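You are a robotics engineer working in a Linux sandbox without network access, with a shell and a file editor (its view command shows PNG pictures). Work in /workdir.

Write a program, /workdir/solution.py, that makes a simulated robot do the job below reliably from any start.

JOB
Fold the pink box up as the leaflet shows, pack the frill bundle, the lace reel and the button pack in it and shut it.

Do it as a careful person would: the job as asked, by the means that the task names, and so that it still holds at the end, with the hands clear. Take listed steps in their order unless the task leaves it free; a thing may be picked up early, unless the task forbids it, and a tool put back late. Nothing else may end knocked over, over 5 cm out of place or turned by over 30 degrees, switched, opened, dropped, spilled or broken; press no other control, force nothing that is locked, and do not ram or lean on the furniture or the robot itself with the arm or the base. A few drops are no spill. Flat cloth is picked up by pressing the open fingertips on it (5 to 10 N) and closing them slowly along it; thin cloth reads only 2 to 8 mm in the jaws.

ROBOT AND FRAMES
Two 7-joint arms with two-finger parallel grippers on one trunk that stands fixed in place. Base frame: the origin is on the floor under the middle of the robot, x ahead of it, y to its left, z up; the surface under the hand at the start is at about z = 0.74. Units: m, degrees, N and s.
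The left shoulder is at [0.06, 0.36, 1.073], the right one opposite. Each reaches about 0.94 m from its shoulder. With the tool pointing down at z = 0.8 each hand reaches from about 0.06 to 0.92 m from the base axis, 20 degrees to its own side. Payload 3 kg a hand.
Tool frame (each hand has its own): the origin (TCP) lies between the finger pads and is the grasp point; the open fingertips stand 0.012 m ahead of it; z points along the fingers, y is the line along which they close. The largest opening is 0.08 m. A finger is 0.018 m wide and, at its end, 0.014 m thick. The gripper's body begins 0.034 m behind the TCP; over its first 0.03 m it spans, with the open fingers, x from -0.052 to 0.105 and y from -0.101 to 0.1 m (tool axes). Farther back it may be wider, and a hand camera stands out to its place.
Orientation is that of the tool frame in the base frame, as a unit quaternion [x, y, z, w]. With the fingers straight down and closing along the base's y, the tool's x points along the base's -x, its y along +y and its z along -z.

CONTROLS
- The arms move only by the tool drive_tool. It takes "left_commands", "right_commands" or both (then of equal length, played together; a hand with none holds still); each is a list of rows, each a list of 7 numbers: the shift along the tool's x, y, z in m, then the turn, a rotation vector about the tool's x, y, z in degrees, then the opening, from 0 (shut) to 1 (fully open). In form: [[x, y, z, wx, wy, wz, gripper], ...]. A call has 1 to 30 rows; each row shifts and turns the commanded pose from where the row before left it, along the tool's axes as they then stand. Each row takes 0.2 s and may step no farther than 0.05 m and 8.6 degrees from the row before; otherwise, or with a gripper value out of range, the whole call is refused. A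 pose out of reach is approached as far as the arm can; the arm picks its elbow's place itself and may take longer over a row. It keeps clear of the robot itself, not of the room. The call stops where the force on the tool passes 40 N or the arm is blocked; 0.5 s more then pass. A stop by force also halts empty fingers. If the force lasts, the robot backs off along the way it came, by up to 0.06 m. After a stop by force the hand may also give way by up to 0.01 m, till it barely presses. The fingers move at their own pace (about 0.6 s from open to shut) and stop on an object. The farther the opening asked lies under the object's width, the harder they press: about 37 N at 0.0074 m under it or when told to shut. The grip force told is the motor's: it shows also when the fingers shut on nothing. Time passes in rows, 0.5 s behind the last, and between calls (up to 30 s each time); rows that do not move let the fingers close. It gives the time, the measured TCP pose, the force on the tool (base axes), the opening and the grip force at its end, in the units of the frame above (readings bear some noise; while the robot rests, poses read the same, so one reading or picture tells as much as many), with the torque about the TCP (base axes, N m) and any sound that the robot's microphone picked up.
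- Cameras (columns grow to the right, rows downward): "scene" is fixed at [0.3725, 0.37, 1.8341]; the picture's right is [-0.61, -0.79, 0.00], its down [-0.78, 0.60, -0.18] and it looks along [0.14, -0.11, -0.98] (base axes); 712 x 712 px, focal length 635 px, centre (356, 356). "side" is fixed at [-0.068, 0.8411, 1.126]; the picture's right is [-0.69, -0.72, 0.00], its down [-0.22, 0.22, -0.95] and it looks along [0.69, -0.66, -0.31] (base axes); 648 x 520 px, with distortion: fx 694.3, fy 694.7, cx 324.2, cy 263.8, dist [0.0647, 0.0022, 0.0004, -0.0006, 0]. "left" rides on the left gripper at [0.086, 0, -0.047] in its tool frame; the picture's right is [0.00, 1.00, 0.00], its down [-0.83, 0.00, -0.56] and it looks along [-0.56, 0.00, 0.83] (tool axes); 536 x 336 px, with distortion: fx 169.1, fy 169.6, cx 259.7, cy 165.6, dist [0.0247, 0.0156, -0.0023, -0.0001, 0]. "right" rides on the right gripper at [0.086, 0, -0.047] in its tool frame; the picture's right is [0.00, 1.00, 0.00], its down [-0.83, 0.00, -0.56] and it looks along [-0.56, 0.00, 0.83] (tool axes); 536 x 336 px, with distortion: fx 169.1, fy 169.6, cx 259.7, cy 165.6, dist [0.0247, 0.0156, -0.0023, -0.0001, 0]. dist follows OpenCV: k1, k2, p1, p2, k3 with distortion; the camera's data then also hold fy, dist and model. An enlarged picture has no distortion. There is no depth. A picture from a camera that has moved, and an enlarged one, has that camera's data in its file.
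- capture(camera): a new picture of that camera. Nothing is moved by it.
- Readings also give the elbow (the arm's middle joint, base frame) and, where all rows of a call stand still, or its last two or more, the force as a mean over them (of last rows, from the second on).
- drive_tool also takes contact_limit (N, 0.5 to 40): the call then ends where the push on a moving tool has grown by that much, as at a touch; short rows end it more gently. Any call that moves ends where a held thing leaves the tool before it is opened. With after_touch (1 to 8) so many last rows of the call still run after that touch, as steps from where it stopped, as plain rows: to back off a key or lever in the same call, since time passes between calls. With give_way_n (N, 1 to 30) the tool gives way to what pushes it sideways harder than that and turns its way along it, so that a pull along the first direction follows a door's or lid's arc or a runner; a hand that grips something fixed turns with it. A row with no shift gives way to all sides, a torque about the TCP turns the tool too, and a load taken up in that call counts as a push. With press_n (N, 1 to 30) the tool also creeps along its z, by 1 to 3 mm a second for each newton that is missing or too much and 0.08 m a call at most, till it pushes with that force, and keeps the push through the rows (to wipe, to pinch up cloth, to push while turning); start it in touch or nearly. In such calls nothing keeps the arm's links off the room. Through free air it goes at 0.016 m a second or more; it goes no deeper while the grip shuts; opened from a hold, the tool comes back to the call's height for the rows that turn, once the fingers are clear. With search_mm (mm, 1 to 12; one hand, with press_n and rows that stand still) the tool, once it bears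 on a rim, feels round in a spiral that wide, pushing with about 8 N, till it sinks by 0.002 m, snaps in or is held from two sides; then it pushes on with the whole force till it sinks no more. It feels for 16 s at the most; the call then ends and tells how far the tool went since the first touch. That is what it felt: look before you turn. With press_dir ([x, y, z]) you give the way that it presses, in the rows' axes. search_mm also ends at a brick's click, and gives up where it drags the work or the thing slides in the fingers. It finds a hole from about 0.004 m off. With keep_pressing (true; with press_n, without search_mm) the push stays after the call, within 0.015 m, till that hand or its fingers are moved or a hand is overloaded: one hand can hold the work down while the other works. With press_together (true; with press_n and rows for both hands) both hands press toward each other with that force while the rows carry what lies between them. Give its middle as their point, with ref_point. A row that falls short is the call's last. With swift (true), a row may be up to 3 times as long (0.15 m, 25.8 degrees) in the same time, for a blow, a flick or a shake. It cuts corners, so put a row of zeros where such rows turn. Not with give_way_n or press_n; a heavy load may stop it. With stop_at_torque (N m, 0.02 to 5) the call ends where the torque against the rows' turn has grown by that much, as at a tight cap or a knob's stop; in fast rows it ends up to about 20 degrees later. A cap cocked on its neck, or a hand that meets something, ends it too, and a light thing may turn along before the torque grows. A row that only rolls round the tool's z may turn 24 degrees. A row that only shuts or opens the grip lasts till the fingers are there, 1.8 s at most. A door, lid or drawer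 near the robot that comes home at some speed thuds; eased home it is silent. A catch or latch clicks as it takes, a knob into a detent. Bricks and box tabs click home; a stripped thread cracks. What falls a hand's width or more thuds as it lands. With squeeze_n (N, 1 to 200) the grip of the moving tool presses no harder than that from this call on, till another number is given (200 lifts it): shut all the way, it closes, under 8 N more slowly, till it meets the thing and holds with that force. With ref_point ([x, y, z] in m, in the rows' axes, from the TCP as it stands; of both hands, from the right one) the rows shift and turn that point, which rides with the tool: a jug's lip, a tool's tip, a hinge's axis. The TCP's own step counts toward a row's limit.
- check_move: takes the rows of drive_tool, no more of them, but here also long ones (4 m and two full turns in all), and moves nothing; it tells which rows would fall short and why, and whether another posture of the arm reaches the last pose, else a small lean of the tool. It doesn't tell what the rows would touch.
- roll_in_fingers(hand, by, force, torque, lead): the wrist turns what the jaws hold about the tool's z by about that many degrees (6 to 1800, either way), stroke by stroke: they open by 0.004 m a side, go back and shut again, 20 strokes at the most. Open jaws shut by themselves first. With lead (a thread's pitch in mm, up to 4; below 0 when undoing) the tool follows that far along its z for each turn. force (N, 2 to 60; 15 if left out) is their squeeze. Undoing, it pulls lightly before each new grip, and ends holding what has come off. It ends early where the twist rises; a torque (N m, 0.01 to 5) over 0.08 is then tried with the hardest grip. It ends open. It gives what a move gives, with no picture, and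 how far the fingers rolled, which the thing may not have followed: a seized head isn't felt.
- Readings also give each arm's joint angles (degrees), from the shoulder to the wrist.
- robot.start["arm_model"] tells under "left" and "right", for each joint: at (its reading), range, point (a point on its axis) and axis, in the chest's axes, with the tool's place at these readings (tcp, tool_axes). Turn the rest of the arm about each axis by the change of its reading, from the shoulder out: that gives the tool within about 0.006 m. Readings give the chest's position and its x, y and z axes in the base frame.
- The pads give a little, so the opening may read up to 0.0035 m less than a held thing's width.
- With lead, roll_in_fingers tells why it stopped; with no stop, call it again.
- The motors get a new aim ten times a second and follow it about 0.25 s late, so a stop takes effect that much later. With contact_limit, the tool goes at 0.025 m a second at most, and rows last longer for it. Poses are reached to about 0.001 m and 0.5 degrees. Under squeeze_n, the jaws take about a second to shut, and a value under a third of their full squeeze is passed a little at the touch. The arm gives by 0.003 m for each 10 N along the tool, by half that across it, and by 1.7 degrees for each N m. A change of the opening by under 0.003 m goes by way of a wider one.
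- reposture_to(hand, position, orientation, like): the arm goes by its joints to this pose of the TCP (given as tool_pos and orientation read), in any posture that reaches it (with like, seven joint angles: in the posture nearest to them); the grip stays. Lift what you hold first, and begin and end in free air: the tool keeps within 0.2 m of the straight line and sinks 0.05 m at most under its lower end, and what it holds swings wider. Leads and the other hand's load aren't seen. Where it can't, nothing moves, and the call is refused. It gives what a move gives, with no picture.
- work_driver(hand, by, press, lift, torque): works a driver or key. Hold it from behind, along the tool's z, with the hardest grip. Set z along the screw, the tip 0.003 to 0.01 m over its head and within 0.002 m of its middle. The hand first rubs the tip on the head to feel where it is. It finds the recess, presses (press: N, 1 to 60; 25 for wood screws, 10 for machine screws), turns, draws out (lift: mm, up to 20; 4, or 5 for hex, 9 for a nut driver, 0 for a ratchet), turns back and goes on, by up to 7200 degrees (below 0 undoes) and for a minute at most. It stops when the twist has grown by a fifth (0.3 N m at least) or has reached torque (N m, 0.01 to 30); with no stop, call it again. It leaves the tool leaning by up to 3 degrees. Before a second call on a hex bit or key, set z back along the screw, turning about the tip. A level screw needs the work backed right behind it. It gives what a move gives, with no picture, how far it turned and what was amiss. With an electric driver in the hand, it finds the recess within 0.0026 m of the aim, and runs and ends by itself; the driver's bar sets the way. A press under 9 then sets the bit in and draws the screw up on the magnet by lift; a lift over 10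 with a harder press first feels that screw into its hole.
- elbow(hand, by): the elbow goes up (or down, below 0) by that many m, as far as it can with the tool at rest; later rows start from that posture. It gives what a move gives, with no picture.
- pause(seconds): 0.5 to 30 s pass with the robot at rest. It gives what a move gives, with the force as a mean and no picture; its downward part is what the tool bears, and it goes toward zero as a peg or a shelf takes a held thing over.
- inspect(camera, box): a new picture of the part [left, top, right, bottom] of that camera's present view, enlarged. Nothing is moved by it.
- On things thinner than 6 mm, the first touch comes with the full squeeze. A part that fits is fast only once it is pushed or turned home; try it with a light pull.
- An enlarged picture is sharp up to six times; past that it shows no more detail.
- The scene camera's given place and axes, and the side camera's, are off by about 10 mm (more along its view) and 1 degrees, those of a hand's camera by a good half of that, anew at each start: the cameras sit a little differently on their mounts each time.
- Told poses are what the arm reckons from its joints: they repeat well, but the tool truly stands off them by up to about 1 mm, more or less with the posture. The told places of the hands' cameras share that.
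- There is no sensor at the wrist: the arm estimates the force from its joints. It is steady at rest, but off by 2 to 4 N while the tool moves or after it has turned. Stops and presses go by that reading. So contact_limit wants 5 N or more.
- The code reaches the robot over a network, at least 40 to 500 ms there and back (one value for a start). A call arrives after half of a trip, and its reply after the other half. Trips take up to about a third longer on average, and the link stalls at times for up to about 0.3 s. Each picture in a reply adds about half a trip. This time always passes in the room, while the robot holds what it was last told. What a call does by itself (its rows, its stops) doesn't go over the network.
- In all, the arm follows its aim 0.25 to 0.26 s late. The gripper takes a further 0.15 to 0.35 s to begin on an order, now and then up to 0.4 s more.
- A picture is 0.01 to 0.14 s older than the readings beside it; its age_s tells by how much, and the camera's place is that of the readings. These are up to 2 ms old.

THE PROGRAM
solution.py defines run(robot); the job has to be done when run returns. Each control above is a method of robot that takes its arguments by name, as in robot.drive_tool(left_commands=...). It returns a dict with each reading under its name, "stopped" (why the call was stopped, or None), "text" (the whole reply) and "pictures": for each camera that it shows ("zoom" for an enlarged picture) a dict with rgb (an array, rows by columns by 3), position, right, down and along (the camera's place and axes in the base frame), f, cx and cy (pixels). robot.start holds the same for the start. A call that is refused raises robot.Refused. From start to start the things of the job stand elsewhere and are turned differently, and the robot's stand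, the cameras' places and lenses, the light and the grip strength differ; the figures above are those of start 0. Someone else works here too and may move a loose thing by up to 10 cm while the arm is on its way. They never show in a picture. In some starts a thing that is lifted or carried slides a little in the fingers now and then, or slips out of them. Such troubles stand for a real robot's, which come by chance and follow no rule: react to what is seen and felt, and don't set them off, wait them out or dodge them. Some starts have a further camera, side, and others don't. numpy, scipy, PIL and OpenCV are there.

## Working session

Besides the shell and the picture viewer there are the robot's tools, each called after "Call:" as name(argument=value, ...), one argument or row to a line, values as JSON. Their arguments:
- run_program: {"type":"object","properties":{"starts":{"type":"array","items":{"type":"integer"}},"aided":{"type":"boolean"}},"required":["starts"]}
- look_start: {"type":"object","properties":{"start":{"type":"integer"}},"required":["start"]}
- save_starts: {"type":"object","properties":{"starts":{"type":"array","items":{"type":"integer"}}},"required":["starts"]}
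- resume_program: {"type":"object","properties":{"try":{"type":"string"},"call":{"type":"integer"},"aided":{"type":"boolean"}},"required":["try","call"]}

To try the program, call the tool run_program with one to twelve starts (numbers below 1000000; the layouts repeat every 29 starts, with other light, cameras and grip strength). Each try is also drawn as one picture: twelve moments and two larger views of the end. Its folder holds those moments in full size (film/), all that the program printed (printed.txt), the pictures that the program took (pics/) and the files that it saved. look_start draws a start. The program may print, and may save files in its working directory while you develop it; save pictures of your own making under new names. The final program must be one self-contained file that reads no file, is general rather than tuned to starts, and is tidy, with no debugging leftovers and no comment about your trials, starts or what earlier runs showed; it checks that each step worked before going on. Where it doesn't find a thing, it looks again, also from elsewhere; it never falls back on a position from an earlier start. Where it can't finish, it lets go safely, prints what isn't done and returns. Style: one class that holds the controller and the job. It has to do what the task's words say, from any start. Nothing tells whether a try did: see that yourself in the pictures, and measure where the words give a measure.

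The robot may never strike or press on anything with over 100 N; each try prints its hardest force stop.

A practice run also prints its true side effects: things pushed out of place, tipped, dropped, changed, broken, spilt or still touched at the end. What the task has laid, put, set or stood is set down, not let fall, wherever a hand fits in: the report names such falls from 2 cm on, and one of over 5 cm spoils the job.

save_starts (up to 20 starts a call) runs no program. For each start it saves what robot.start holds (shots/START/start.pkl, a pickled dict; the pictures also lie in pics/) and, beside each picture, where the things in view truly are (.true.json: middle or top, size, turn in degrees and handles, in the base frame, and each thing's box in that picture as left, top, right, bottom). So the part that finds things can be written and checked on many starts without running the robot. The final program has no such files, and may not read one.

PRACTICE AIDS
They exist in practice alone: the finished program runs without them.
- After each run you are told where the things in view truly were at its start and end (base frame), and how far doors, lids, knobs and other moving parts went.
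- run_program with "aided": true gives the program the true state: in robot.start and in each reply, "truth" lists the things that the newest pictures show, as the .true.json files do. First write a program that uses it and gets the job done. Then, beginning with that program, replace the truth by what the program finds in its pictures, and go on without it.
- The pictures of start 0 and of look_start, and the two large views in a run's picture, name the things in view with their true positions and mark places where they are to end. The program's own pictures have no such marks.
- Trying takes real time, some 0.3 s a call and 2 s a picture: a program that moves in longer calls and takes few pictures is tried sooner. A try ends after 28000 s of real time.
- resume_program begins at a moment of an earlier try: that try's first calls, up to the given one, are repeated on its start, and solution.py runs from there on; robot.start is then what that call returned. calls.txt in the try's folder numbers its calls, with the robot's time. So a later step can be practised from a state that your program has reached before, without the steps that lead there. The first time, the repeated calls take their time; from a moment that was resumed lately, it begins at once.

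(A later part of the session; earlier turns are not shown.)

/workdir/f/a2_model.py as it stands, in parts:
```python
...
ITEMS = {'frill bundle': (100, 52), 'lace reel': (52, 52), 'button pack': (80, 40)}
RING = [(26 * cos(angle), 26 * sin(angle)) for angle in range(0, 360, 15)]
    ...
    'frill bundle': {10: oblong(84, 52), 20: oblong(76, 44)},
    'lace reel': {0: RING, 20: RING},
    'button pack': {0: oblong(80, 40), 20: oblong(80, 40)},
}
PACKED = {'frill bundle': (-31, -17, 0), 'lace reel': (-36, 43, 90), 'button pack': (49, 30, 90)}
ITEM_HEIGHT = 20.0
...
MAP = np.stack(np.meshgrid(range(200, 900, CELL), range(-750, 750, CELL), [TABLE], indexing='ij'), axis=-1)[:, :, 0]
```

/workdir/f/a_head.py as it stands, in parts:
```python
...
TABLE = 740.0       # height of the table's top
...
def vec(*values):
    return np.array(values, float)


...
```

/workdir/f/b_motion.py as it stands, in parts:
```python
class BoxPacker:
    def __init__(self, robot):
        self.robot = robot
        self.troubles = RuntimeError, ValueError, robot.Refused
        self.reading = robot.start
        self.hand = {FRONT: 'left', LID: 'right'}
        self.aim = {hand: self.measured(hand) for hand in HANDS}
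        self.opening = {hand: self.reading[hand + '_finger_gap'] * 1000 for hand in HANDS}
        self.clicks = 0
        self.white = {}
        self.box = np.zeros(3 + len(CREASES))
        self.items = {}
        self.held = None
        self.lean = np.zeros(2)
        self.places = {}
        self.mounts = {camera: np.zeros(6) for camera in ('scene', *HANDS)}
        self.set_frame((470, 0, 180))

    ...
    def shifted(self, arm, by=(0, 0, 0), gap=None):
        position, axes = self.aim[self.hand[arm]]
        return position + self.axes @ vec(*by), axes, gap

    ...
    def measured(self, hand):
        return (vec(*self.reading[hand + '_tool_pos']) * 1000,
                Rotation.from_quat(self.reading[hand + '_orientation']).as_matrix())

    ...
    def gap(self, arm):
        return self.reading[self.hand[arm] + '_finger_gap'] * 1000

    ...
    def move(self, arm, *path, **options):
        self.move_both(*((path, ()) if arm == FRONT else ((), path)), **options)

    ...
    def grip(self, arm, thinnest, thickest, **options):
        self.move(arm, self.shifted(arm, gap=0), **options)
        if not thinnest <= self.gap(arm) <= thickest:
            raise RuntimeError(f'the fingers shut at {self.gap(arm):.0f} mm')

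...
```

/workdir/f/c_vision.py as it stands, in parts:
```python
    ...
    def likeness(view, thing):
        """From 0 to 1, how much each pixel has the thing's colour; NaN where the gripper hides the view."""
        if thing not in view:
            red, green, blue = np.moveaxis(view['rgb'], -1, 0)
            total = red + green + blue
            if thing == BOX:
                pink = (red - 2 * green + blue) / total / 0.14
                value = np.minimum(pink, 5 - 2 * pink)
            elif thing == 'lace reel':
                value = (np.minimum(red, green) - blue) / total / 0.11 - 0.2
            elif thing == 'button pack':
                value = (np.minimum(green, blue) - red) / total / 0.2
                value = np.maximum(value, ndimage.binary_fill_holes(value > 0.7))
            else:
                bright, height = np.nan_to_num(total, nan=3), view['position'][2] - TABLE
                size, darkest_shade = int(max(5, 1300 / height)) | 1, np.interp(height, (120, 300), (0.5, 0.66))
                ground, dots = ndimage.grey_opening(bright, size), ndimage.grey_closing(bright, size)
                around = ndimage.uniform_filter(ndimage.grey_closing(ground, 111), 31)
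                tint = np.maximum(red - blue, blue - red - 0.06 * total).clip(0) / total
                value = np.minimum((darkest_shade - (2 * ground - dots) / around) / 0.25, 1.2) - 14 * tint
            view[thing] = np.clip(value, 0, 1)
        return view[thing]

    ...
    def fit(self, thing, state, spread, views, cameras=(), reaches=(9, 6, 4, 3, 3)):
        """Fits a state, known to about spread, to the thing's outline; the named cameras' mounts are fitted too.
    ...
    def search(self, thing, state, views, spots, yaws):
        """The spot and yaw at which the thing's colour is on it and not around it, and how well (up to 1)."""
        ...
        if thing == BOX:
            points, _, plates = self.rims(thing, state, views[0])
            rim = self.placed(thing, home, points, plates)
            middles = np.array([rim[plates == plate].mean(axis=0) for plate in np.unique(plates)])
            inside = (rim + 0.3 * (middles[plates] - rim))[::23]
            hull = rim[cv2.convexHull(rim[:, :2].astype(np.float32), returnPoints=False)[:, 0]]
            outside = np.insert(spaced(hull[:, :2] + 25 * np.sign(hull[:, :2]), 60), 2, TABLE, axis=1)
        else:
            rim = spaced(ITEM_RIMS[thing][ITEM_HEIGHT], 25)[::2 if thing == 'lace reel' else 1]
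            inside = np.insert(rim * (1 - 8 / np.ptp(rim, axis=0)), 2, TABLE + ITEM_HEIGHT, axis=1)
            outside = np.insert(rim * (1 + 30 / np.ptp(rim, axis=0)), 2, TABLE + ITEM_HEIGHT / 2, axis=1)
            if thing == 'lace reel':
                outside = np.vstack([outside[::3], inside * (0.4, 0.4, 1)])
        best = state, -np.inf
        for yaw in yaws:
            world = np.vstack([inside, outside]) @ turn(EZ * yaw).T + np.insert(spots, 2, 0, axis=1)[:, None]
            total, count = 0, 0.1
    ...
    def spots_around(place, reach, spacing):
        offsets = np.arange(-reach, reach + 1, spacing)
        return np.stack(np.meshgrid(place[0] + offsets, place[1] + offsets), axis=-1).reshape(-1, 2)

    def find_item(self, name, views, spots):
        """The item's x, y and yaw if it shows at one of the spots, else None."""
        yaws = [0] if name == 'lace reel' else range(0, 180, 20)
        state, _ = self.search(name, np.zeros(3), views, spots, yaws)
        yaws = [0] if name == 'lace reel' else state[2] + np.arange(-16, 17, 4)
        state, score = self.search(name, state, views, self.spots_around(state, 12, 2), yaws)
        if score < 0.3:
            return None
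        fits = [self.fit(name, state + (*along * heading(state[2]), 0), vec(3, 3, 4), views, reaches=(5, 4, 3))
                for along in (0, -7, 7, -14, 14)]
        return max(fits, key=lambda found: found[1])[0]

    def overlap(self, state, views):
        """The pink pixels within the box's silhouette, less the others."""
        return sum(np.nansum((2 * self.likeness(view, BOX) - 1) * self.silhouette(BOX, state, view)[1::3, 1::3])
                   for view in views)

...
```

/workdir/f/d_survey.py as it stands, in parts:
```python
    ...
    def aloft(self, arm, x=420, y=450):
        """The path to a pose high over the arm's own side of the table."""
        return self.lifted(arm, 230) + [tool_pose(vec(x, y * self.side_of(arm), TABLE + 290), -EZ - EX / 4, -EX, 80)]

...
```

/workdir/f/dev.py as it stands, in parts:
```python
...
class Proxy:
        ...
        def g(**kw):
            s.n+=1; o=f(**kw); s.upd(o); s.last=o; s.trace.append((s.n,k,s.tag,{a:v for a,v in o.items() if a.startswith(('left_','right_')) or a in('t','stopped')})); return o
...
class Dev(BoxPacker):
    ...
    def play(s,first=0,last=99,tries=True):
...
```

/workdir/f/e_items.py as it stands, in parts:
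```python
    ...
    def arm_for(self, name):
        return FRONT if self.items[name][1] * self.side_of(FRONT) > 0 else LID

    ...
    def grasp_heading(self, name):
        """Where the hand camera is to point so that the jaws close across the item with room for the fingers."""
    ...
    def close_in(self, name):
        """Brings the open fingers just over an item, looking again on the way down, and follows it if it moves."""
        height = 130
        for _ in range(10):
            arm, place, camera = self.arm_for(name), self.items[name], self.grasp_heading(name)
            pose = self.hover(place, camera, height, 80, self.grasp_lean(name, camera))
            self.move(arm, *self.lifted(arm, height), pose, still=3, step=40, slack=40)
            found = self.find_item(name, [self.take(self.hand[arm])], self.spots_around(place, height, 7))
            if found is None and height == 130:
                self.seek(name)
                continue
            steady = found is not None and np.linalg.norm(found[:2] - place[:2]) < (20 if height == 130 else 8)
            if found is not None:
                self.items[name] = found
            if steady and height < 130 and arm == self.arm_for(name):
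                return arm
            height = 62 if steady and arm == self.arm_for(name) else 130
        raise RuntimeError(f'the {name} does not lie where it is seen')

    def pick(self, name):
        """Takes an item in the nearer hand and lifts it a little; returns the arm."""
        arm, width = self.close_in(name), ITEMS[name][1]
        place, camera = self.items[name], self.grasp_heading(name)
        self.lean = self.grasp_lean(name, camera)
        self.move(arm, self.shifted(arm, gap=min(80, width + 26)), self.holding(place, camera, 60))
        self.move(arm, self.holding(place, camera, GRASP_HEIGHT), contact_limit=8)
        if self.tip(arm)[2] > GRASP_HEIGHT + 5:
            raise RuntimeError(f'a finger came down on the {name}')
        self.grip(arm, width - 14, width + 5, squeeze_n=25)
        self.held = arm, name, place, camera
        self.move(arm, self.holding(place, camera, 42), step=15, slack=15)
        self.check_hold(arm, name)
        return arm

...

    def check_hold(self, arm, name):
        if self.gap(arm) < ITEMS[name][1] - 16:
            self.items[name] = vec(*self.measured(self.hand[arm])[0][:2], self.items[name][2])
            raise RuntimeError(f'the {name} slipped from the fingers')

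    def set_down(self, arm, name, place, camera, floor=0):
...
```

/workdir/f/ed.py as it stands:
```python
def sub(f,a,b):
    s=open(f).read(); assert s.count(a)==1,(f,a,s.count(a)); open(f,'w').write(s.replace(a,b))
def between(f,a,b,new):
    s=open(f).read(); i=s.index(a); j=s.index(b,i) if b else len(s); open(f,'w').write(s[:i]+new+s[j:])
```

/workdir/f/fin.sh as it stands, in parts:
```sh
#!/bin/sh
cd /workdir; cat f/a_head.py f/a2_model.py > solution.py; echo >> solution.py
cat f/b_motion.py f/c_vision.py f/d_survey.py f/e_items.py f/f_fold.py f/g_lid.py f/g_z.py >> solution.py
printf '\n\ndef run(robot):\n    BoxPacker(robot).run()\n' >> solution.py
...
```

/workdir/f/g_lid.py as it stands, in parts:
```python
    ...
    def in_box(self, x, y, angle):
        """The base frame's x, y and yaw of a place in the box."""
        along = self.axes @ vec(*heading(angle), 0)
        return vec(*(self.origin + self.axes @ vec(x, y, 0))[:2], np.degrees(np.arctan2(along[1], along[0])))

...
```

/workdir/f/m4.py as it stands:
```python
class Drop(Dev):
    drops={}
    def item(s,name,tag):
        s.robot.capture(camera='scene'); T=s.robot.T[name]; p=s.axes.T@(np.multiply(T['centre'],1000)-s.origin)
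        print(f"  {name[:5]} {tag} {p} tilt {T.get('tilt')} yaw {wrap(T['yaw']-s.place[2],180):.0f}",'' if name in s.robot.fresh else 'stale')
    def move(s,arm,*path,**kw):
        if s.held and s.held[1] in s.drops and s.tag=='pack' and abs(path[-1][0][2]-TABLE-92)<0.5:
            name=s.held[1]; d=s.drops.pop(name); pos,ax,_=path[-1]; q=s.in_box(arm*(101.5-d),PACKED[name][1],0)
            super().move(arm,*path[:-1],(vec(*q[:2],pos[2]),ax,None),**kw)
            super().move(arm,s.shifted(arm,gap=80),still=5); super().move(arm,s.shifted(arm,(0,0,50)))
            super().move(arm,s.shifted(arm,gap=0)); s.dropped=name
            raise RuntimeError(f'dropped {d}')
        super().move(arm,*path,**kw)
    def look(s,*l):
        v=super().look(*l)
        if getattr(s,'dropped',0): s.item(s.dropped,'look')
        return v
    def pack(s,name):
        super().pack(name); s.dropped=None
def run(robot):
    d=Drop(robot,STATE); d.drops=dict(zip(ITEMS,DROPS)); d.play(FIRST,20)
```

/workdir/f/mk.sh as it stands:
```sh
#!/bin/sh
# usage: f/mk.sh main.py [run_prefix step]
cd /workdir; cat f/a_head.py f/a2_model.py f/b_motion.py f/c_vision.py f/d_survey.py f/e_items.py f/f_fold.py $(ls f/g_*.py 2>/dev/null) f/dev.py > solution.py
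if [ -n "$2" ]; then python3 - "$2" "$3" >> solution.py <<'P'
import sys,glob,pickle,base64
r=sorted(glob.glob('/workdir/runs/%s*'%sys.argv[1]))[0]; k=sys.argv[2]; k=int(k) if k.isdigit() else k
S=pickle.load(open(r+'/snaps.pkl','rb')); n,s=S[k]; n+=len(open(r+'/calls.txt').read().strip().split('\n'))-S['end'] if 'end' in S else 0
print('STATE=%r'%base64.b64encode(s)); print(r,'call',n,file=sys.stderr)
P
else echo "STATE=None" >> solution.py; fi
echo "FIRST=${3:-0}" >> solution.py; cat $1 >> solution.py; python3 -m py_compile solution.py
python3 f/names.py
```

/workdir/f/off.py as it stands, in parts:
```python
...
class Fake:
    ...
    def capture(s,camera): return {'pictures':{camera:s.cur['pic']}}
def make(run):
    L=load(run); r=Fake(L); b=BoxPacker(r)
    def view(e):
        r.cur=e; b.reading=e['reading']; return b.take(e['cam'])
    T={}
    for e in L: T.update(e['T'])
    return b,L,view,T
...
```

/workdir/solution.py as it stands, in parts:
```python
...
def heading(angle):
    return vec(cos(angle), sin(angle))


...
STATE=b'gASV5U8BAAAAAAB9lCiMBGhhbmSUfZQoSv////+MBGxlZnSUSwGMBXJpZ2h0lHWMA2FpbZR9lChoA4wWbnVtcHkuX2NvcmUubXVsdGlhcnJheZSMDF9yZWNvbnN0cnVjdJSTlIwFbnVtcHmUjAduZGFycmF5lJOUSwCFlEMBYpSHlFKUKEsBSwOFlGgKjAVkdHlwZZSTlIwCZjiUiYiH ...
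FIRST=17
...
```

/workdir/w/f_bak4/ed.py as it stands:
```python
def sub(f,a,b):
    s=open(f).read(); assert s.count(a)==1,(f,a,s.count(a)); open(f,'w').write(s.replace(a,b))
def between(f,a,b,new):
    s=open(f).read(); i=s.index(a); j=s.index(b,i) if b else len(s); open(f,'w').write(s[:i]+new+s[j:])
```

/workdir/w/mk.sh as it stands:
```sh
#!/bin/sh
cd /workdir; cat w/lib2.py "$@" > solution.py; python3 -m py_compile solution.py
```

View /workdir/w/v.png

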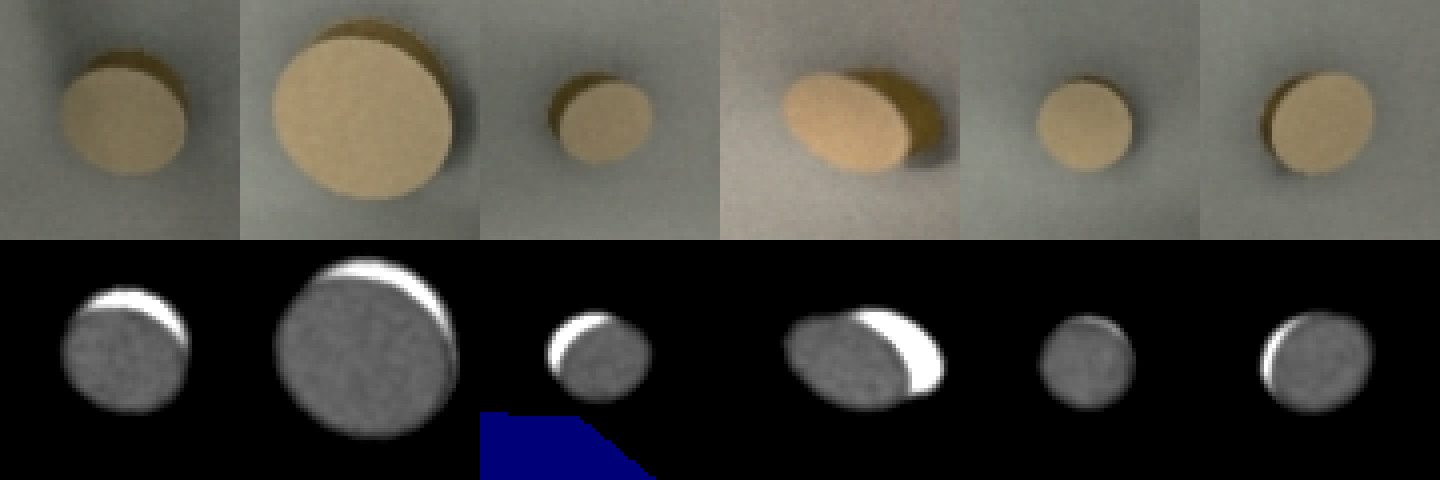

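```bash
cd /workdir/f; cat > e.py <<'E'
from ed import *
sub('a2_model.py',"""    'lace reel': {0: RING, 20: RING},
""","""    'lace reel': {0: RING, 20: RING},
    'upturned reel': {0: RING, 20: RING},
""")
sub('c_vision.py',"""            elif thing == 'lace reel':
                value = (np.minimum(red, green) - blue) / total / 0.11 - 0.2
""","""            elif 'reel' in thing:
                value = (np.minimum(red, green) - blue) / total / (0.11 if thing == 'lace reel' else 0.05) - 0.2
""")
sub('c_vision.py',"[::2 if thing == 'lace reel' else 1]","[::2 if 'reel' in thing else 1]")
sub('c_vision.py',"""        \"\"\"The item's x, y and yaw if it shows at one of the spots, else None.\"\"\"
        yaws = [0] if name == 'lace reel' else range(0, 180, 20)
        state, _ = self.search(name, np.zeros(3), views, spots, yaws)
        yaws = [0] if name == 'lace reel' else state[2] + np.arange(-16, 17, 4)
        state, score = self.search(name, state, views, self.spots_around(state, 12, 2), yaws)
        if score < 0.3:
            return None
""","""        \"\"\"The item's x, y and yaw if it shows at one of the spots, else None. A fallen reel may show its plain back.\"\"\"
        yaws = [0] if 'reel' in name else range(0, 180, 20)
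        state, _ = self.search(name, np.zeros(3), views, spots, yaws)
        yaws = [0] if 'reel' in name else state[2] + np.arange(-16, 17, 4)
        state, score = self.search(name, state, views, self.spots_around(state, 12, 2), yaws)
        if score < 0.3 and name == 'lace reel' and name in self.fallen:
            return self.find_item('upturned reel', views, spots)
        if score < (0.6 if name == 'upturned reel' else 0.3):
            return None
""")
sub('b_motion.py',"""        self.held = None
        self.lean""","""        self.held = None
        self.fallen = set()
        self.lean""")
sub('e_items.py',"""            self.items[name] = vec(*self.measured(self.hand[arm])[0][:2], self.items[name][2])
""","""            self.items[name] = vec(*self.measured(self.hand[arm])[0][:2], self.items[name][2])
            self.fallen.add(name)
""")
sub('e_items.py',"""        height = 130
        for _ in range(10):
            arm, place, camera = self.arm_for(name), self.items[name], self.grasp_heading(name)
""","""        arm, height = self.arm_for(name), 130
        for _ in range(10):
            if arm != self.arm_for(name):
                self.move(arm, *self.aloft(arm))
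            arm, place, camera = self.arm_for(name), self.items[name], self.grasp_heading(name)
""")
E
python3 e.py; cat > t20.py <<'E'
from off import *
b,L,view,T=make('/workdir/runs/121_start81')
b.fallen={'lace reel'}
t=np.multiply(T['lace reel']['centre'],1000)
spots=MAP[::2,::2][...,:2].reshape(-1,2)
for j in (22,23,25,26,27,29,30,31,33,34):
    e=L[j]; b.white=e['white']; b.mounts=e['mounts']; b.hand=e['hand']; v=view(e)
    s,sc=b.search('upturned reel',np.zeros(3),[v],spots,[0]); s,sc=b.search('upturned reel',s,[v],b.spots_around(s,12,2),[0])
    s2,sc2=b.search('lace reel',np.zeros(3),[v],spots,[0])
    far=spots[np.linalg.norm(spots-t[:2],axis=1)>60]; s3,sc3=b.search('upturned reel',np.zeros(3),[v],far,[0])
    f=b.find_item('lace reel',[v],spots)
    print(j,'%.2f'%sc,s[:2]-t[:2],'upright %.2f'%sc2,'false %.2f'%sc3,s3[:2],None if f is None else f[:2]-t[:2])
E
python3 t20.py; cat f_fold.py | sed -n 1,110p
```

```text
22 0.81 [-1. -3.] upright 0.14 false 0.43 [ 640. -400.] [ 0.1 -0.3]
23 0.85 [-1.  1.] upright 0.07 false 0.31 [ 630. -390.] [0.4 0.2]
25 0.75 [-3. -3.] upright 0.17 false 0.43 [ 630. -400.] [-0.3  0.2]
26 0.60 [-3. 11.] upright 0.13 false 0.31 [280. 520.] None
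27 0.83 [-1.  1.] upright 0.11 false 0.24 [ 640. -460.] [0.5 1. ]
29 0.84 [-1. -3.] upright 0.48 false 0.49 [ 650. -570.] [-221. -183.]
30 0.59 [-1.  3.] upright 0.20 false 0.30 [270. 220.] None
31 0.82 [-5.  1.] upright 0.18 false 0.29 [300. -70.] [-0.5  1.4]
33 0.82 [-1. -5.] upright 0.14 false 0.43 [ 640. -400.] [ 0.4 -0.7]
34 0.85 [-3.  1.] upright 0.07 false 0.32 [ 630. -380.] [1.5 0.7]

    # ---------------------------------------------------------------- bringing the blank within reach

    def plan_places(self):
        """Where the box is to lie for each part of the work: clear of the table's edge and of what stands behind."""
        behind = ~self.bare & self.table & (np.abs(MAP[..., 1]) < 280) & (MAP[..., 0] > self.edge + 250)
        limit = MAP[behind.sum(axis=1) * CELL > 80, 0, 0].min(initial=900)
        bench = max(min(480, limit - 190), self.edge + 120, 435)
        side, yaw = self.side_of(FRONT), self.place[2] - wrap(self.place[2], 180)
        self.places = {'walls': vec(bench, 30 * side, yaw), 'lid': vec(bench, max(200, bench - 295) * side, yaw),
                       'packing': vec(bench, 0, yaw + 90 * side)}

    def work_zone(self):
        return self.footprint(vec(*WORK_AREA) * (1, self.side_of(FRONT)), (self.places['walls'][0], 0, 0))

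    def clear_way(self):
        """Sets aside the items that lie where the blank will be slid or folded."""
        goal, zone = self.places['walls'], self.work_zone()
        for part in np.linspace(0, 1, 9):
            zone |= self.footprint(BLANK_AREA, self.place + part * (goal - self.place))
        for _ in range(8):
            in_the_way = [name for name in ITEMS if (self.item_cells(name) & zone).any()]
            if not in_the_way:
                return
            self.set_aside(self.pick(in_the_way[0]), in_the_way[0], zone)
            self.seek_items(self.overview())
        raise RuntimeError('the items are still in the way')

    def slide_blank(self, goal):
        """Clamps the flat blank by its ends, lifts them a little and slides it to the goal."""
        def at(arm, height, clear):
            out, up = vec((196.7 if arm == FRONT else 331.9) + clear, height) + HALF_PAD * heading(3)
            return self.pose((0, arm * out, up), vec(0, arm * sin(3), -cos(3)), arm * EY, 80)

        self.look()
        self.move_pair(lambda arm: [at(arm, 90, -10)])
        heights = self.reach_edges(ARMS, at)
        self.move_pair(lambda arm: [at(arm, heights[arm], -4.5)], step=1.2, still=1)
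        self.move_pair(lambda arm: [at(arm, heights[arm] + 7, -4.5)], step=1.5)
        self.carry(ARMS, goal)
        self.move_pair(lambda arm: [at(arm, heights[arm] + 7, 8)], step=4)

    def slide_box(self, goal):
        """Takes the box by its far side wall and slides it to the goal."""
        self.move(LID, *self.aloft(LID))
        self.grip_side(FRONT, FAR, -10, 0)
        self.carry([FRONT], goal)
        self.let_go(FRONT)

    def bring_to(self, place):
        goal = self.places[place] + (0, 0, 360 * round((self.place[2] - self.places[place][2]) / 360))
        for _ in range(4):
            if np.linalg.norm(self.place[:2] - goal[:2]) < 15 and abs(self.place[2] - goal[2]) < 4:
                return
            (self.slide_box if self.angle(('side', FAR)) > 70 else self.slide_blank)(goal)
            self.look()
        raise RuntimeError('the box did not follow the hands')

    # ---------------------------------------------------------------- side walls and their ears

    def outside(self, kind, arm, corner, lean=0, aside=0):
        """FRONT at the far or LID at the near one of two panels, the fingers' corner (out, up) from its crease."""
        crease, _, y = PAIRS[kind]
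        out, up = corner + HALF_PAD * heading(-lean)
        return self.pose((arm * (crease + out), y + arm * aside, up), vec(-arm * sin(lean), 0, -cos(lean)), gap=44)

    def stand_by(self, kind):
        """Takes the hands past each other, on their way to or from a pair of panels."""
        y = PAIRS[kind][2]
        self.move_both([self.pose((-170, y - 90, 170))], [self.pose((180, y + 110, 195))])

    def press(self, kind, arm):
        """Presses the base or the lid flat on the table, near the crease on this arm's side."""
        for height, step in ((100, 45), (50, 45), (12, 10), (-2 if arm == FAR else -1, 1.5)):
            self.move(arm, self.outside(kind, arm, vec(-45, height), 15, 25), step=step)

    def leave_panel(self, kind, arm, expected, least):
        """Takes the hands off a side wall or wing and checks the angle at which it stays."""
        self.move_pair(lambda each: [self.shifted(each, (each * out, 0, up)) for out, up in ((6, 12), (15, 100))], step=20)
        self.stand_by(kind)
        self.expect({(kind, arm): expected})
        self.look(*((kind, side) for side in SIDES))
        if self.angle((kind, arm)) < least:
            raise RuntimeError(f'a {kind} did not stay up')

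    def lift_edge(self, kind, arm):
        """Lifts a flat side wall or wing by its edge; the second stroke gets under what the first has left raised."""
        def at(angle, radius, rise=0):
            return self.outside(kind, arm, radius * heading(angle) + (0, rise), np.interp(angle, (15, 55), (0, 15)))

        width = PAIRS[kind][1]
        if self.angle((kind, arm)) > 22:
            return
        self.stand_by(kind)
        for each in (NEAR, FAR):
            if each == arm:
                self.move(arm, at(0, width - 10, 90), at(0, width - 10, 20))
            else:
                self.press(kind, each)
        lowest = self.reach_edges([arm], lambda _, height, clear: at(0, width + clear, height))[arm]
        squeeze = 9 if arm == FAR else 12
        for height in (lowest, lowest + 1.5):
            self.move(arm, at(0, width + 8, height), step=3)
            self.move(arm, at(0, width - squeeze, height), step=1.5)
            self.move(arm, *(at(angle, width - np.interp(angle, (25, 64), (squeeze, 7)), height)
                             for angle in (2, 5, *range(8, 65, 7))), still=6)
            self.move(arm, at(52, width - 2), at(40, width + 4), at(28, width + 12), at(10, width + 12), step=15)
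        self.leave_panel(kind, arm, 30, 18)

    def fold_up(self, kind, arm):
```

```bash
cd /workdir/f; python3 - <<'E'
s=open('c_vision.py').read()
a=s.index("    def find_item("); b=s.index("    def overlap(")
s=s[:a]+'''    def find_item(self, name, views, spots):
        """The item's x, y and yaw if it shows at one of the spots, else None. A fallen reel may show its plain back."""
        looks = {'upturned reel': 0.6, name: 0.3} if name == 'lace reel' and name in self.fallen else {name: 0.3}
        for look, least in looks.items():
            state, _ = self.search(look, np.zeros(3), views, spots, [0] if 'reel' in name else range(0, 180, 20))
            yaws = [0] if 'reel' in name else state[2] + np.arange(-16, 17, 4)
            state, score = self.search(look, state, views, self.spots_around(state, 12, 2), yaws)
            if score >= least:
                fits = [self.fit(look, state + (*along * heading(state[2]), 0), vec(3, 3, 4), views, reaches=(5, 4, 3))
                        for along in (0, -7, 7, -14, 14)]
                return max(fits, key=lambda found: found[1])[0]
        return None

'''+s[b:]
open('c_vision.py','w').write(s)
E
python3 t20.py | cut -c1-100; sed -n 110,220p f_fold.py; cd ..; f/mk.sh f/m4.py 117_start81 17; echo "DROPS=(-4,-8,-5); TRIES=4" >> solution.py
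```

```text
22 0.81 [-1. -3.] upright 0.14 false 0.43 [ 640. -400.] [ 0.1 -0.3]
23 0.85 [-1.  1.] upright 0.07 false 0.31 [ 630. -390.] [0.4 0.2]
25 0.75 [-3. -3.] upright 0.17 false 0.43 [ 630. -400.] [-0.3  0.2]
26 0.60 [-3. 11.] upright 0.13 false 0.31 [280. 520.] None
27 0.83 [-1.  1.] upright 0.11 false 0.24 [ 640. -460.] [0.5 1. ]
29 0.84 [-1. -3.] upright 0.48 false 0.49 [ 650. -570.] [-0.1 -0.2]
30 0.59 [-1.  3.] upright 0.20 false 0.30 [270. 220.] None
31 0.82 [-5.  1.] upright 0.18 false 0.29 [300. -70.] [-0.5  1.4]
33 0.82 [-1. -5.] upright 0.14 false 0.43 [ 640. -400.] [ 0.4 -0.7]
34 0.85 [-3.  1.] upright 0.07 false 0.32 [ 630. -380.] [1.5 0.7]
    def fold_up(self, kind, arm):
        """Bends a lifted side wall or wing so far that it springs back upright, the far one of a pair first.

        The other hand presses the box down, or stops it at the foot of the panel that is up already.
        """
        def at(angle, clear=0, rise=0):
            lean = np.interp(angle, (60, 135), (0, 25))
            corner = leading_corner(angle, lean, PAIRS[kind][1], 14) + (clear, HALF_CARD + rise)
            return self.outside(kind, arm, corner, lean)

        self.stand_by(kind)
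        if arm == FAR:
            self.press(kind, NEAR)
        self.move(arm, at(25, 18, 80), at(25, 18, 10))
        if arm == NEAR:
            self.move(FAR, *(self.outside(kind, FAR, corner, 20) for corner in ((28, 100), (28, 25))))
            self.move(FAR, *(self.outside(kind, FAR, corner, 20) for corner in ((12, 9), (2, 9))), step=5)
        self.move(arm, at(25, 14), *map(at, np.linspace(28, 154, 22)), step=8)
        self.wait(6)
        self.move(arm, *map(at, np.linspace(144, 64, 9)), step=12)
        self.leave_panel(kind, arm, 88, 76)

    def on_side(self, arm, side, angle, radius, y=0, lean=0, gap=None):
        """The jaws astride a side wall that stands at angle, their tips radius from its crease."""
        up = vec(side * cos(angle), 0, sin(angle))
        tip = vec(side * 101.5, y, HALF_CARD) + radius * up
        return self.pose(tip, -up * cos(lean) - arm * EY * sin(lean), arm * EY, gap)

    def grip_side(self, arm, side, y, lean):
        angle = min(90, self.angle(('side', side)))
        self.move(arm, self.on_side(arm, side, 90, 110, y, lean, 44), self.on_side(arm, side, angle, 70, y, lean))
        self.move(arm, self.on_side(arm, side, angle, 36, y, lean), self.on_side(arm, side, 90, 36, y, lean), step=15)
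        self.grip(arm, 1, 6)

    def fold_ear(self, side, arm):
        """One hand holds the side wall while the other sweeps the ear at its own end inward."""
        ear = 'ear', side, arm

        def at(angle, rise=0):
            along, behind = vec(-side * sin(angle), arm * cos(angle)), vec(side * cos(angle), arm * sin(angle))
            lean = np.interp(angle, (-18, 30), (14, 0)) if side == FAR else 16
            finger = HALF_CARD + FINGER * abs(behind[0]) + HALF_PAD * abs(behind[1]) + 18 * sin(lean) * max(0, cos(angle))
            place = vec(side * 101.5, arm * 78.3) + 40 * along + finger * behind
            return self.pose((*place, 35 + rise), vec(side * sin(lean), -arm * sin(14), -1), arm * EY, 0)

        self.move(arm, self.pose((side * 100, arm * 160, 130), vec(max(0, side * sin(16)), 0, -1), arm * EY, 0))
        self.grip_side(-arm, side, -arm * 55, 22)
        self.move(arm, at(-18, 70), at(-18), step=30)
        self.move(arm, *map(at, np.linspace(0, 145, 11)), step=12)
        self.wait(4)
        self.move(arm, *map(at, np.linspace(130, 65, 5)), at(65, 70), step=20)
        self.let_go(-arm)
        self.expect({ear: 83})
        self.look(ear)
        if self.angle(ear) < 55:
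            raise RuntimeError('an ear did not stay folded')

    # ---------------------------------------------------------------- the front wall

    def on_front(self, gap, height, lean=0, opening=None):
        """The jaws astride the front wall, the outer finger against it."""
        y, z = vec(-83, height) + gap / 2 * heading(lean)
        return self.pose((-20, y, z), vec(0, sin(lean), -cos(lean)), gap=gap if opening is None else opening)

    def roll_front(self):
        """Raises the front wall and rolls the inner wall over the ears till its tabs click into the base."""
        def pushing(corner, lean):
            y, z = corner - (FINGER + 18) * heading(lean)
            return self.pose((-20, y, z), vec(0, sin(lean), -cos(lean)), gap=36)

        def raising(angle, clear=0, rise=0):
            lean = np.interp(angle, (0, 60, 100), (30, 25, 15))
            out, up = leading_corner(angle, lean, 109.7, 15)
            return pushing(vec(-81.5 - out - clear, HALF_CARD + up + rise), lean)

        def rolling(angle, radius):
            out, up = 6.8 * heading(45 + angle / 2) + radius * heading(angle) + HALF_CARD * underside(angle)
            return pushing(vec(-81.5 - out, 53 + HALF_CARD + up), np.interp(angle, (100, 170), (15, 0)))

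        def tilted(pose, part=1):
            return self.pitched(pose, -14 * part, (0, 81.5, 0))

        self.grip_side(LID, NEAR, 52, 18)
        hold, parts = self.on_side(LID, NEAR, 90, 36, 52, 18), np.linspace(0, 1, 9)[1:]
        self.move(LID, tilted(hold), swing=3)
        self.move(FRONT, tilted(raising(0, 20, 80)), tilted(raising(0, 20)), step=30)
        self.move(FRONT, tilted(raising(0)), step=8)
        self.move_both([tilted(raising(42 * part), 1 - part) for part in parts],
                       [tilted(hold, 1 - part) for part in parts])
        self.move(FRONT, *map(raising, np.linspace(42, 96, 10)))
        self.move(FRONT, *map(rolling, np.linspace(105, 175, 8), np.linspace(35, 27, 8)), step=8)
        self.move(FRONT, self.pose((-20, -72, 57)), self.pose((-20, -72, 46)),
                  self.pose((-20, -66, 40)), self.pose((-20, -66, 25)), step=4)
        self.clicks = 0
        self.move(FRONT, self.on_front(32, 22), self.on_front(28, 18), self.on_front(24, 14), still=3)
        self.move(FRONT, self.on_front(14, 14, opening=0), still=4)
        for _ in range(3):
            if self.clicks < 2:
                self.move(FRONT, self.on_front(12, 14, 10, 0), swing=4)
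                self.move(FRONT, self.on_front(10, 14, -6, 0), self.on_front(10, 14, 0, 0), swing=4, slack=20)
        self.move(FRONT, self.on_front(10, 14, 0, 0))
        self.move(LID, self.shifted(LID, gap=30))
        self.move(LID, self.shifted(LID, (0, 10, 35)), self.shifted(LID, (0, 100, 105)))
        self.let_go(FRONT)
        self.expect({'front wall': 90, 'wall top': 80, 'inner wall': 100, ('side', FAR): 89, ('side', NEAR): 89})
        self.expect({('ear', side, FRONT): 90 for side in SIDES})
        self.look('front wall', 'wall top', 'inner wall')
        if self.angle('front wall') < 80 or self.angle('wall top') + self.angle('inner wall') < 150:
            raise RuntimeError("the inner wall's tabs did not hold")
undefined DROPS 1556
/workdir/runs/117_start81 call 343
```

Call:
resume_program(
  try="117_start81",
  call=343,
  aided=true,
)

```text
start 81: the program ran to its end; ended at 1041 s after 210 calls; force stops 0; side effects: none; picture: runs/122_start81/film.png
truly, at the start (base frame, m): pink box middle [0.513, 0.079, 0.741], turned -178.0 degrees; frill bundle middle [0.502, 0.461, 0.75], turned 171.0 degrees; pink box inside top [0.513, 0.077, 0.743], turned -178.0 degrees; lace reel middle [0.406, -0.344, 0.75], turned 88.0 degrees; button pack middle [0.568, -0.331, 0.75], turned 93.0 degrees; pink box lid flap middle [0.526, -0.231, 0.741], turned to 0.0 degrees (shut 90.0, open 0.0); pink box wall top middle [0.507, 0.217, 0.741], turned to -0.0 degrees (shut 90.0, open 0.0); pink box inner wall middle [0.506, 0.246, 0.741], turned to -0.0 degrees (shut 90.0, open 0.0); pink box front wall middle [0.508, 0.187, 0.741], turned to -0.0 degrees (shut 90.0, open 0.0); pink box left front ear middle [0.636, 0.192, 0.741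], turned to -0.0 degrees (shut 90.0, open 0.0); pink box lid middle [0.522, -0.132, 0.741], turned to 0.0 degrees (shut 90.0, open 0.0); pink box right lid wing middle [0.404, -0.14, 0.741], turned to 0.0 degrees (shut 90.0, open 0.0); pink box left lid wing middle [0.639, -0.131, 0.741], turned to 0.0 degrees (shut 90.0, open 0.0); pink box right front ear middle [0.38, 0.181, 0.741], turned to -0.0 degrees (shut 90.0, open 0.0); pink box left side middle [0.641, 0.084, 0.741], turned to 0.0 degrees (shut 90.0, open 0.0); box leaflet middle [0.806, 0.107, 0.873], turned -85.0 degrees
truly, at the end (base frame, m): pink box middle [0.481, 0.07, 0.741], turned -90.0 degrees; frill bundle middle [0.466, 0.101, 0.753], turned 91.0 degrees; pink box inside top [0.482, 0.07, 0.743], turned -90.0 degrees; lace reel middle [0.526, 0.107, 0.753], turned -83.0 degrees; button pack middle [0.512, 0.022, 0.753], turned 0.0 degrees; pink box right side middle [0.481, -0.032, 0.768], turned to 88.7 degrees (shut 90.0, open 0.0); pink box left side middle [0.48, 0.172, 0.768], turned to 90.0 degrees (shut 90.0, open 0.0); pink box left lid wing middle [0.655, 0.169, 0.838], turned to 88.4 degrees (shut 90.0, open 0.0); pink box right lid wing middle [0.657, -0.027, 0.838], turned to 85.8 degrees (shut 90.0, open 0.0); pink box right back ear middle [0.562, -0.002, 0.769], turned to 84.5 degrees (shut 90.0, open 0.0); pink box left back ear middle [0.56, 0.143, 0.768], turned to 86.2 degrees (shut 90.0, open 0.0); pink box wall top middle [0.402, 0.07, 0.795], turned to 79.5 degrees (shut 90.0, open 0.0); pink box inner wall middle [0.406, 0.07, 0.77], turned to 99.5 degrees (shut 90.0, open 0.0); pink box front wall middle [0.399, 0.07, 0.768], turned to 89.6 degrees (shut 90.0,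 open 0.0); pink scarf middle [0.745, 0.459, 0.758], its own corners [[0.784, 0.434, 0.741], [0.845, 0.54, 0.741], [0.65, 0.552, 0.741], [0.616, 0.391, 0.741]], 37% lying open; pink box back wall middle [0.583, 0.071, 0.758], turned to 37.6 degrees (shut 90.0, open 0.0)
truly, parts that move: pink box lid flap turns from 90 (shut) to 0 (open) degrees: 0 at the start, 0 to 61.8 on the way, 61.8 at the end; pink box wall top turns from 90 (shut) to 0 (open) degrees: -0 at the start, -0 to 80.7 on the way, 79.5 at the end; pink box inner wall turns from 90 (shut) to 0 (open) degrees: -0 at the start, -0 to 100.8 on the way, 99.5 at the end; pink box front wall turns from 90 (shut) to 0 (open) degrees: -0 at the start, -0 to 89.7 on the way, 89.6 at the end; pink box left front ear turns from 90 (shut) to 0 (open) degrees: -0 at the start, -0 to 89.6 on the way, 89.6 at the end; pink box lid turns from 90 (shut) to 0 (open) degrees: 0 at the start, -0.6 to 0.1 on the way, -0.6 at the end; pink box right lid wing turns from 90 (shut) to 0 (open) degrees: 0 at the start, 0 to 85.8 on the way, 85.8 at the end; pink box left lid wing turns from 90 (shut) to 0 (open) degrees: 0 at the start, 0 to 88.4 on the way, 88.4 at the end
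17; Trying again, as dropped -4.
Nothing was put back, as the frill bundle slipped from the fingers.
  frill look [-117.4  -20.4   46. ] tilt 65 yaw -0 
  frill look [-166.6  -19.8   10. ] tilt 0 yaw -0 
  frill look [-166.7  -19.7   10. ] tilt 0 yaw -1 
  frill look [-30.  -16.2  13. ] tilt 0 yaw 1 
18; Trying again, as dropped -8.
Nothing was put back, as the lace reel slipped from the fingers.
  lace  look [155.1  43.4  10. ] tilt 180 yaw 6 
  lace  look [225.5  43.   10. ] tilt 180 yaw 5 
  lace  look [225.6  43.6  10. ] tilt 180 yaw 5 
  lace  look [-35.4  43.2  13. ] tilt 180 yaw 6 
19; Trying again, as dropped -5.
Nothing was put back, as the button pack slipped from the fingers.
  look 1.00 e[2.1 1.  0.2] wt=101/80 iw=90/99 sF=114/90 
  butto look [147.3  29.4  10. ] tilt 180 yaw 89 
  butto look [217.   28.2  10. ] tilt 180 yaw 89 
  butto look [216.8  28.6  10. ] tilt 180 yaw 90 
  butto look [48.5 28.5 13. ] tilt 180 yaw 89 
t 1039.9 calls 210 90 eNb=84 |0,-2 y-0 t0
```

```bash
cd /workdir/f; cat > e.py <<'E'
from ed import *
sub('e_items.py',"self.grip(arm, width - 14, width + 5, squeeze_n=25)","self.grip(arm, self.narrowest(name) - 14, width + 5, squeeze_n=25)")
sub('e_items.py',"""    def check_hold(self, arm, name):
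        if self.gap(arm) < ITEMS[name][1] - 16:
""","""    def narrowest(self, name):
        \"\"\"An item's least width between the jaws: a button pack that has fallen may stand on its side.\"\"\"
        return ITEM_HEIGHT + 4 if name == 'button pack' and name in self.fallen else ITEMS[name][1]

    def check_hold(self, arm, name):
        if self.gap(arm) < self.narrowest(name) - 16:
""")
E
python3 e.py
cat > m5.py <<'E'
class Drop(Dev):
    drops={}
    def item(s,name,tag):
        s.robot.capture(camera='scene'); T=s.robot.T[name]; p=s.axes.T@(np.multiply(T['centre'],1000)-s.origin)
        t=f"{name[:1]}({p[0]:.0f},{p[1]:.0f},{p[2]:.0f})t{T.get('tilt')}"
        if t!=getattr(s,'lastt',0): print(t,end=' ')
        s.lastt=t
    def move(s,arm,*path,**kw):
        if s.held and s.held[1] in s.drops and s.tag=='pack' and abs(path[-1][0][2]-TABLE-92)<0.5:
            name=s.held[1]; d=s.drops.pop(name); pos,ax,_=path[-1]; q=s.in_box(arm*max(101.5-d,arm*PACKED[name][0]),PACKED[name][1],0)
            super().move(arm,*path[:-1],(vec(*q[:2],pos[2]),ax,None),**kw)
            super().move(arm,s.shifted(arm,gap=80),still=5); super().move(arm,s.shifted(arm,(0,0,50)))
            super().move(arm,s.shifted(arm,gap=0)); s.dropped=name
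            raise RuntimeError(f'dropped {d}')
        super().move(arm,*path,**kw)
    def look(s,*l):
        v=super().look(*l)
        if getattr(s,'dropped',0): s.item(s.dropped,'look')
        return v
    def find_box(s,views,loose):
        s.log[-1]['loose']=list(loose); return BoxPacker.find_box(s,views,loose)
    def pack(s,name):
        super().pack(name); s.dropped=None
def run(robot):
    d=Drop(robot,STATE); g=np.random.default_rng(int(abs(robot.start['pictures']['scene']['rgb'].astype(int).sum())))
    d.drops={n:int(g.uniform(-18,22) if g.random()<0.8 else g.uniform(22,130)) for n in ITEMS}; d.play(FIRST,21)
E
cd ..; f/mk.sh f/m5.py
```

```text
(no output)
```

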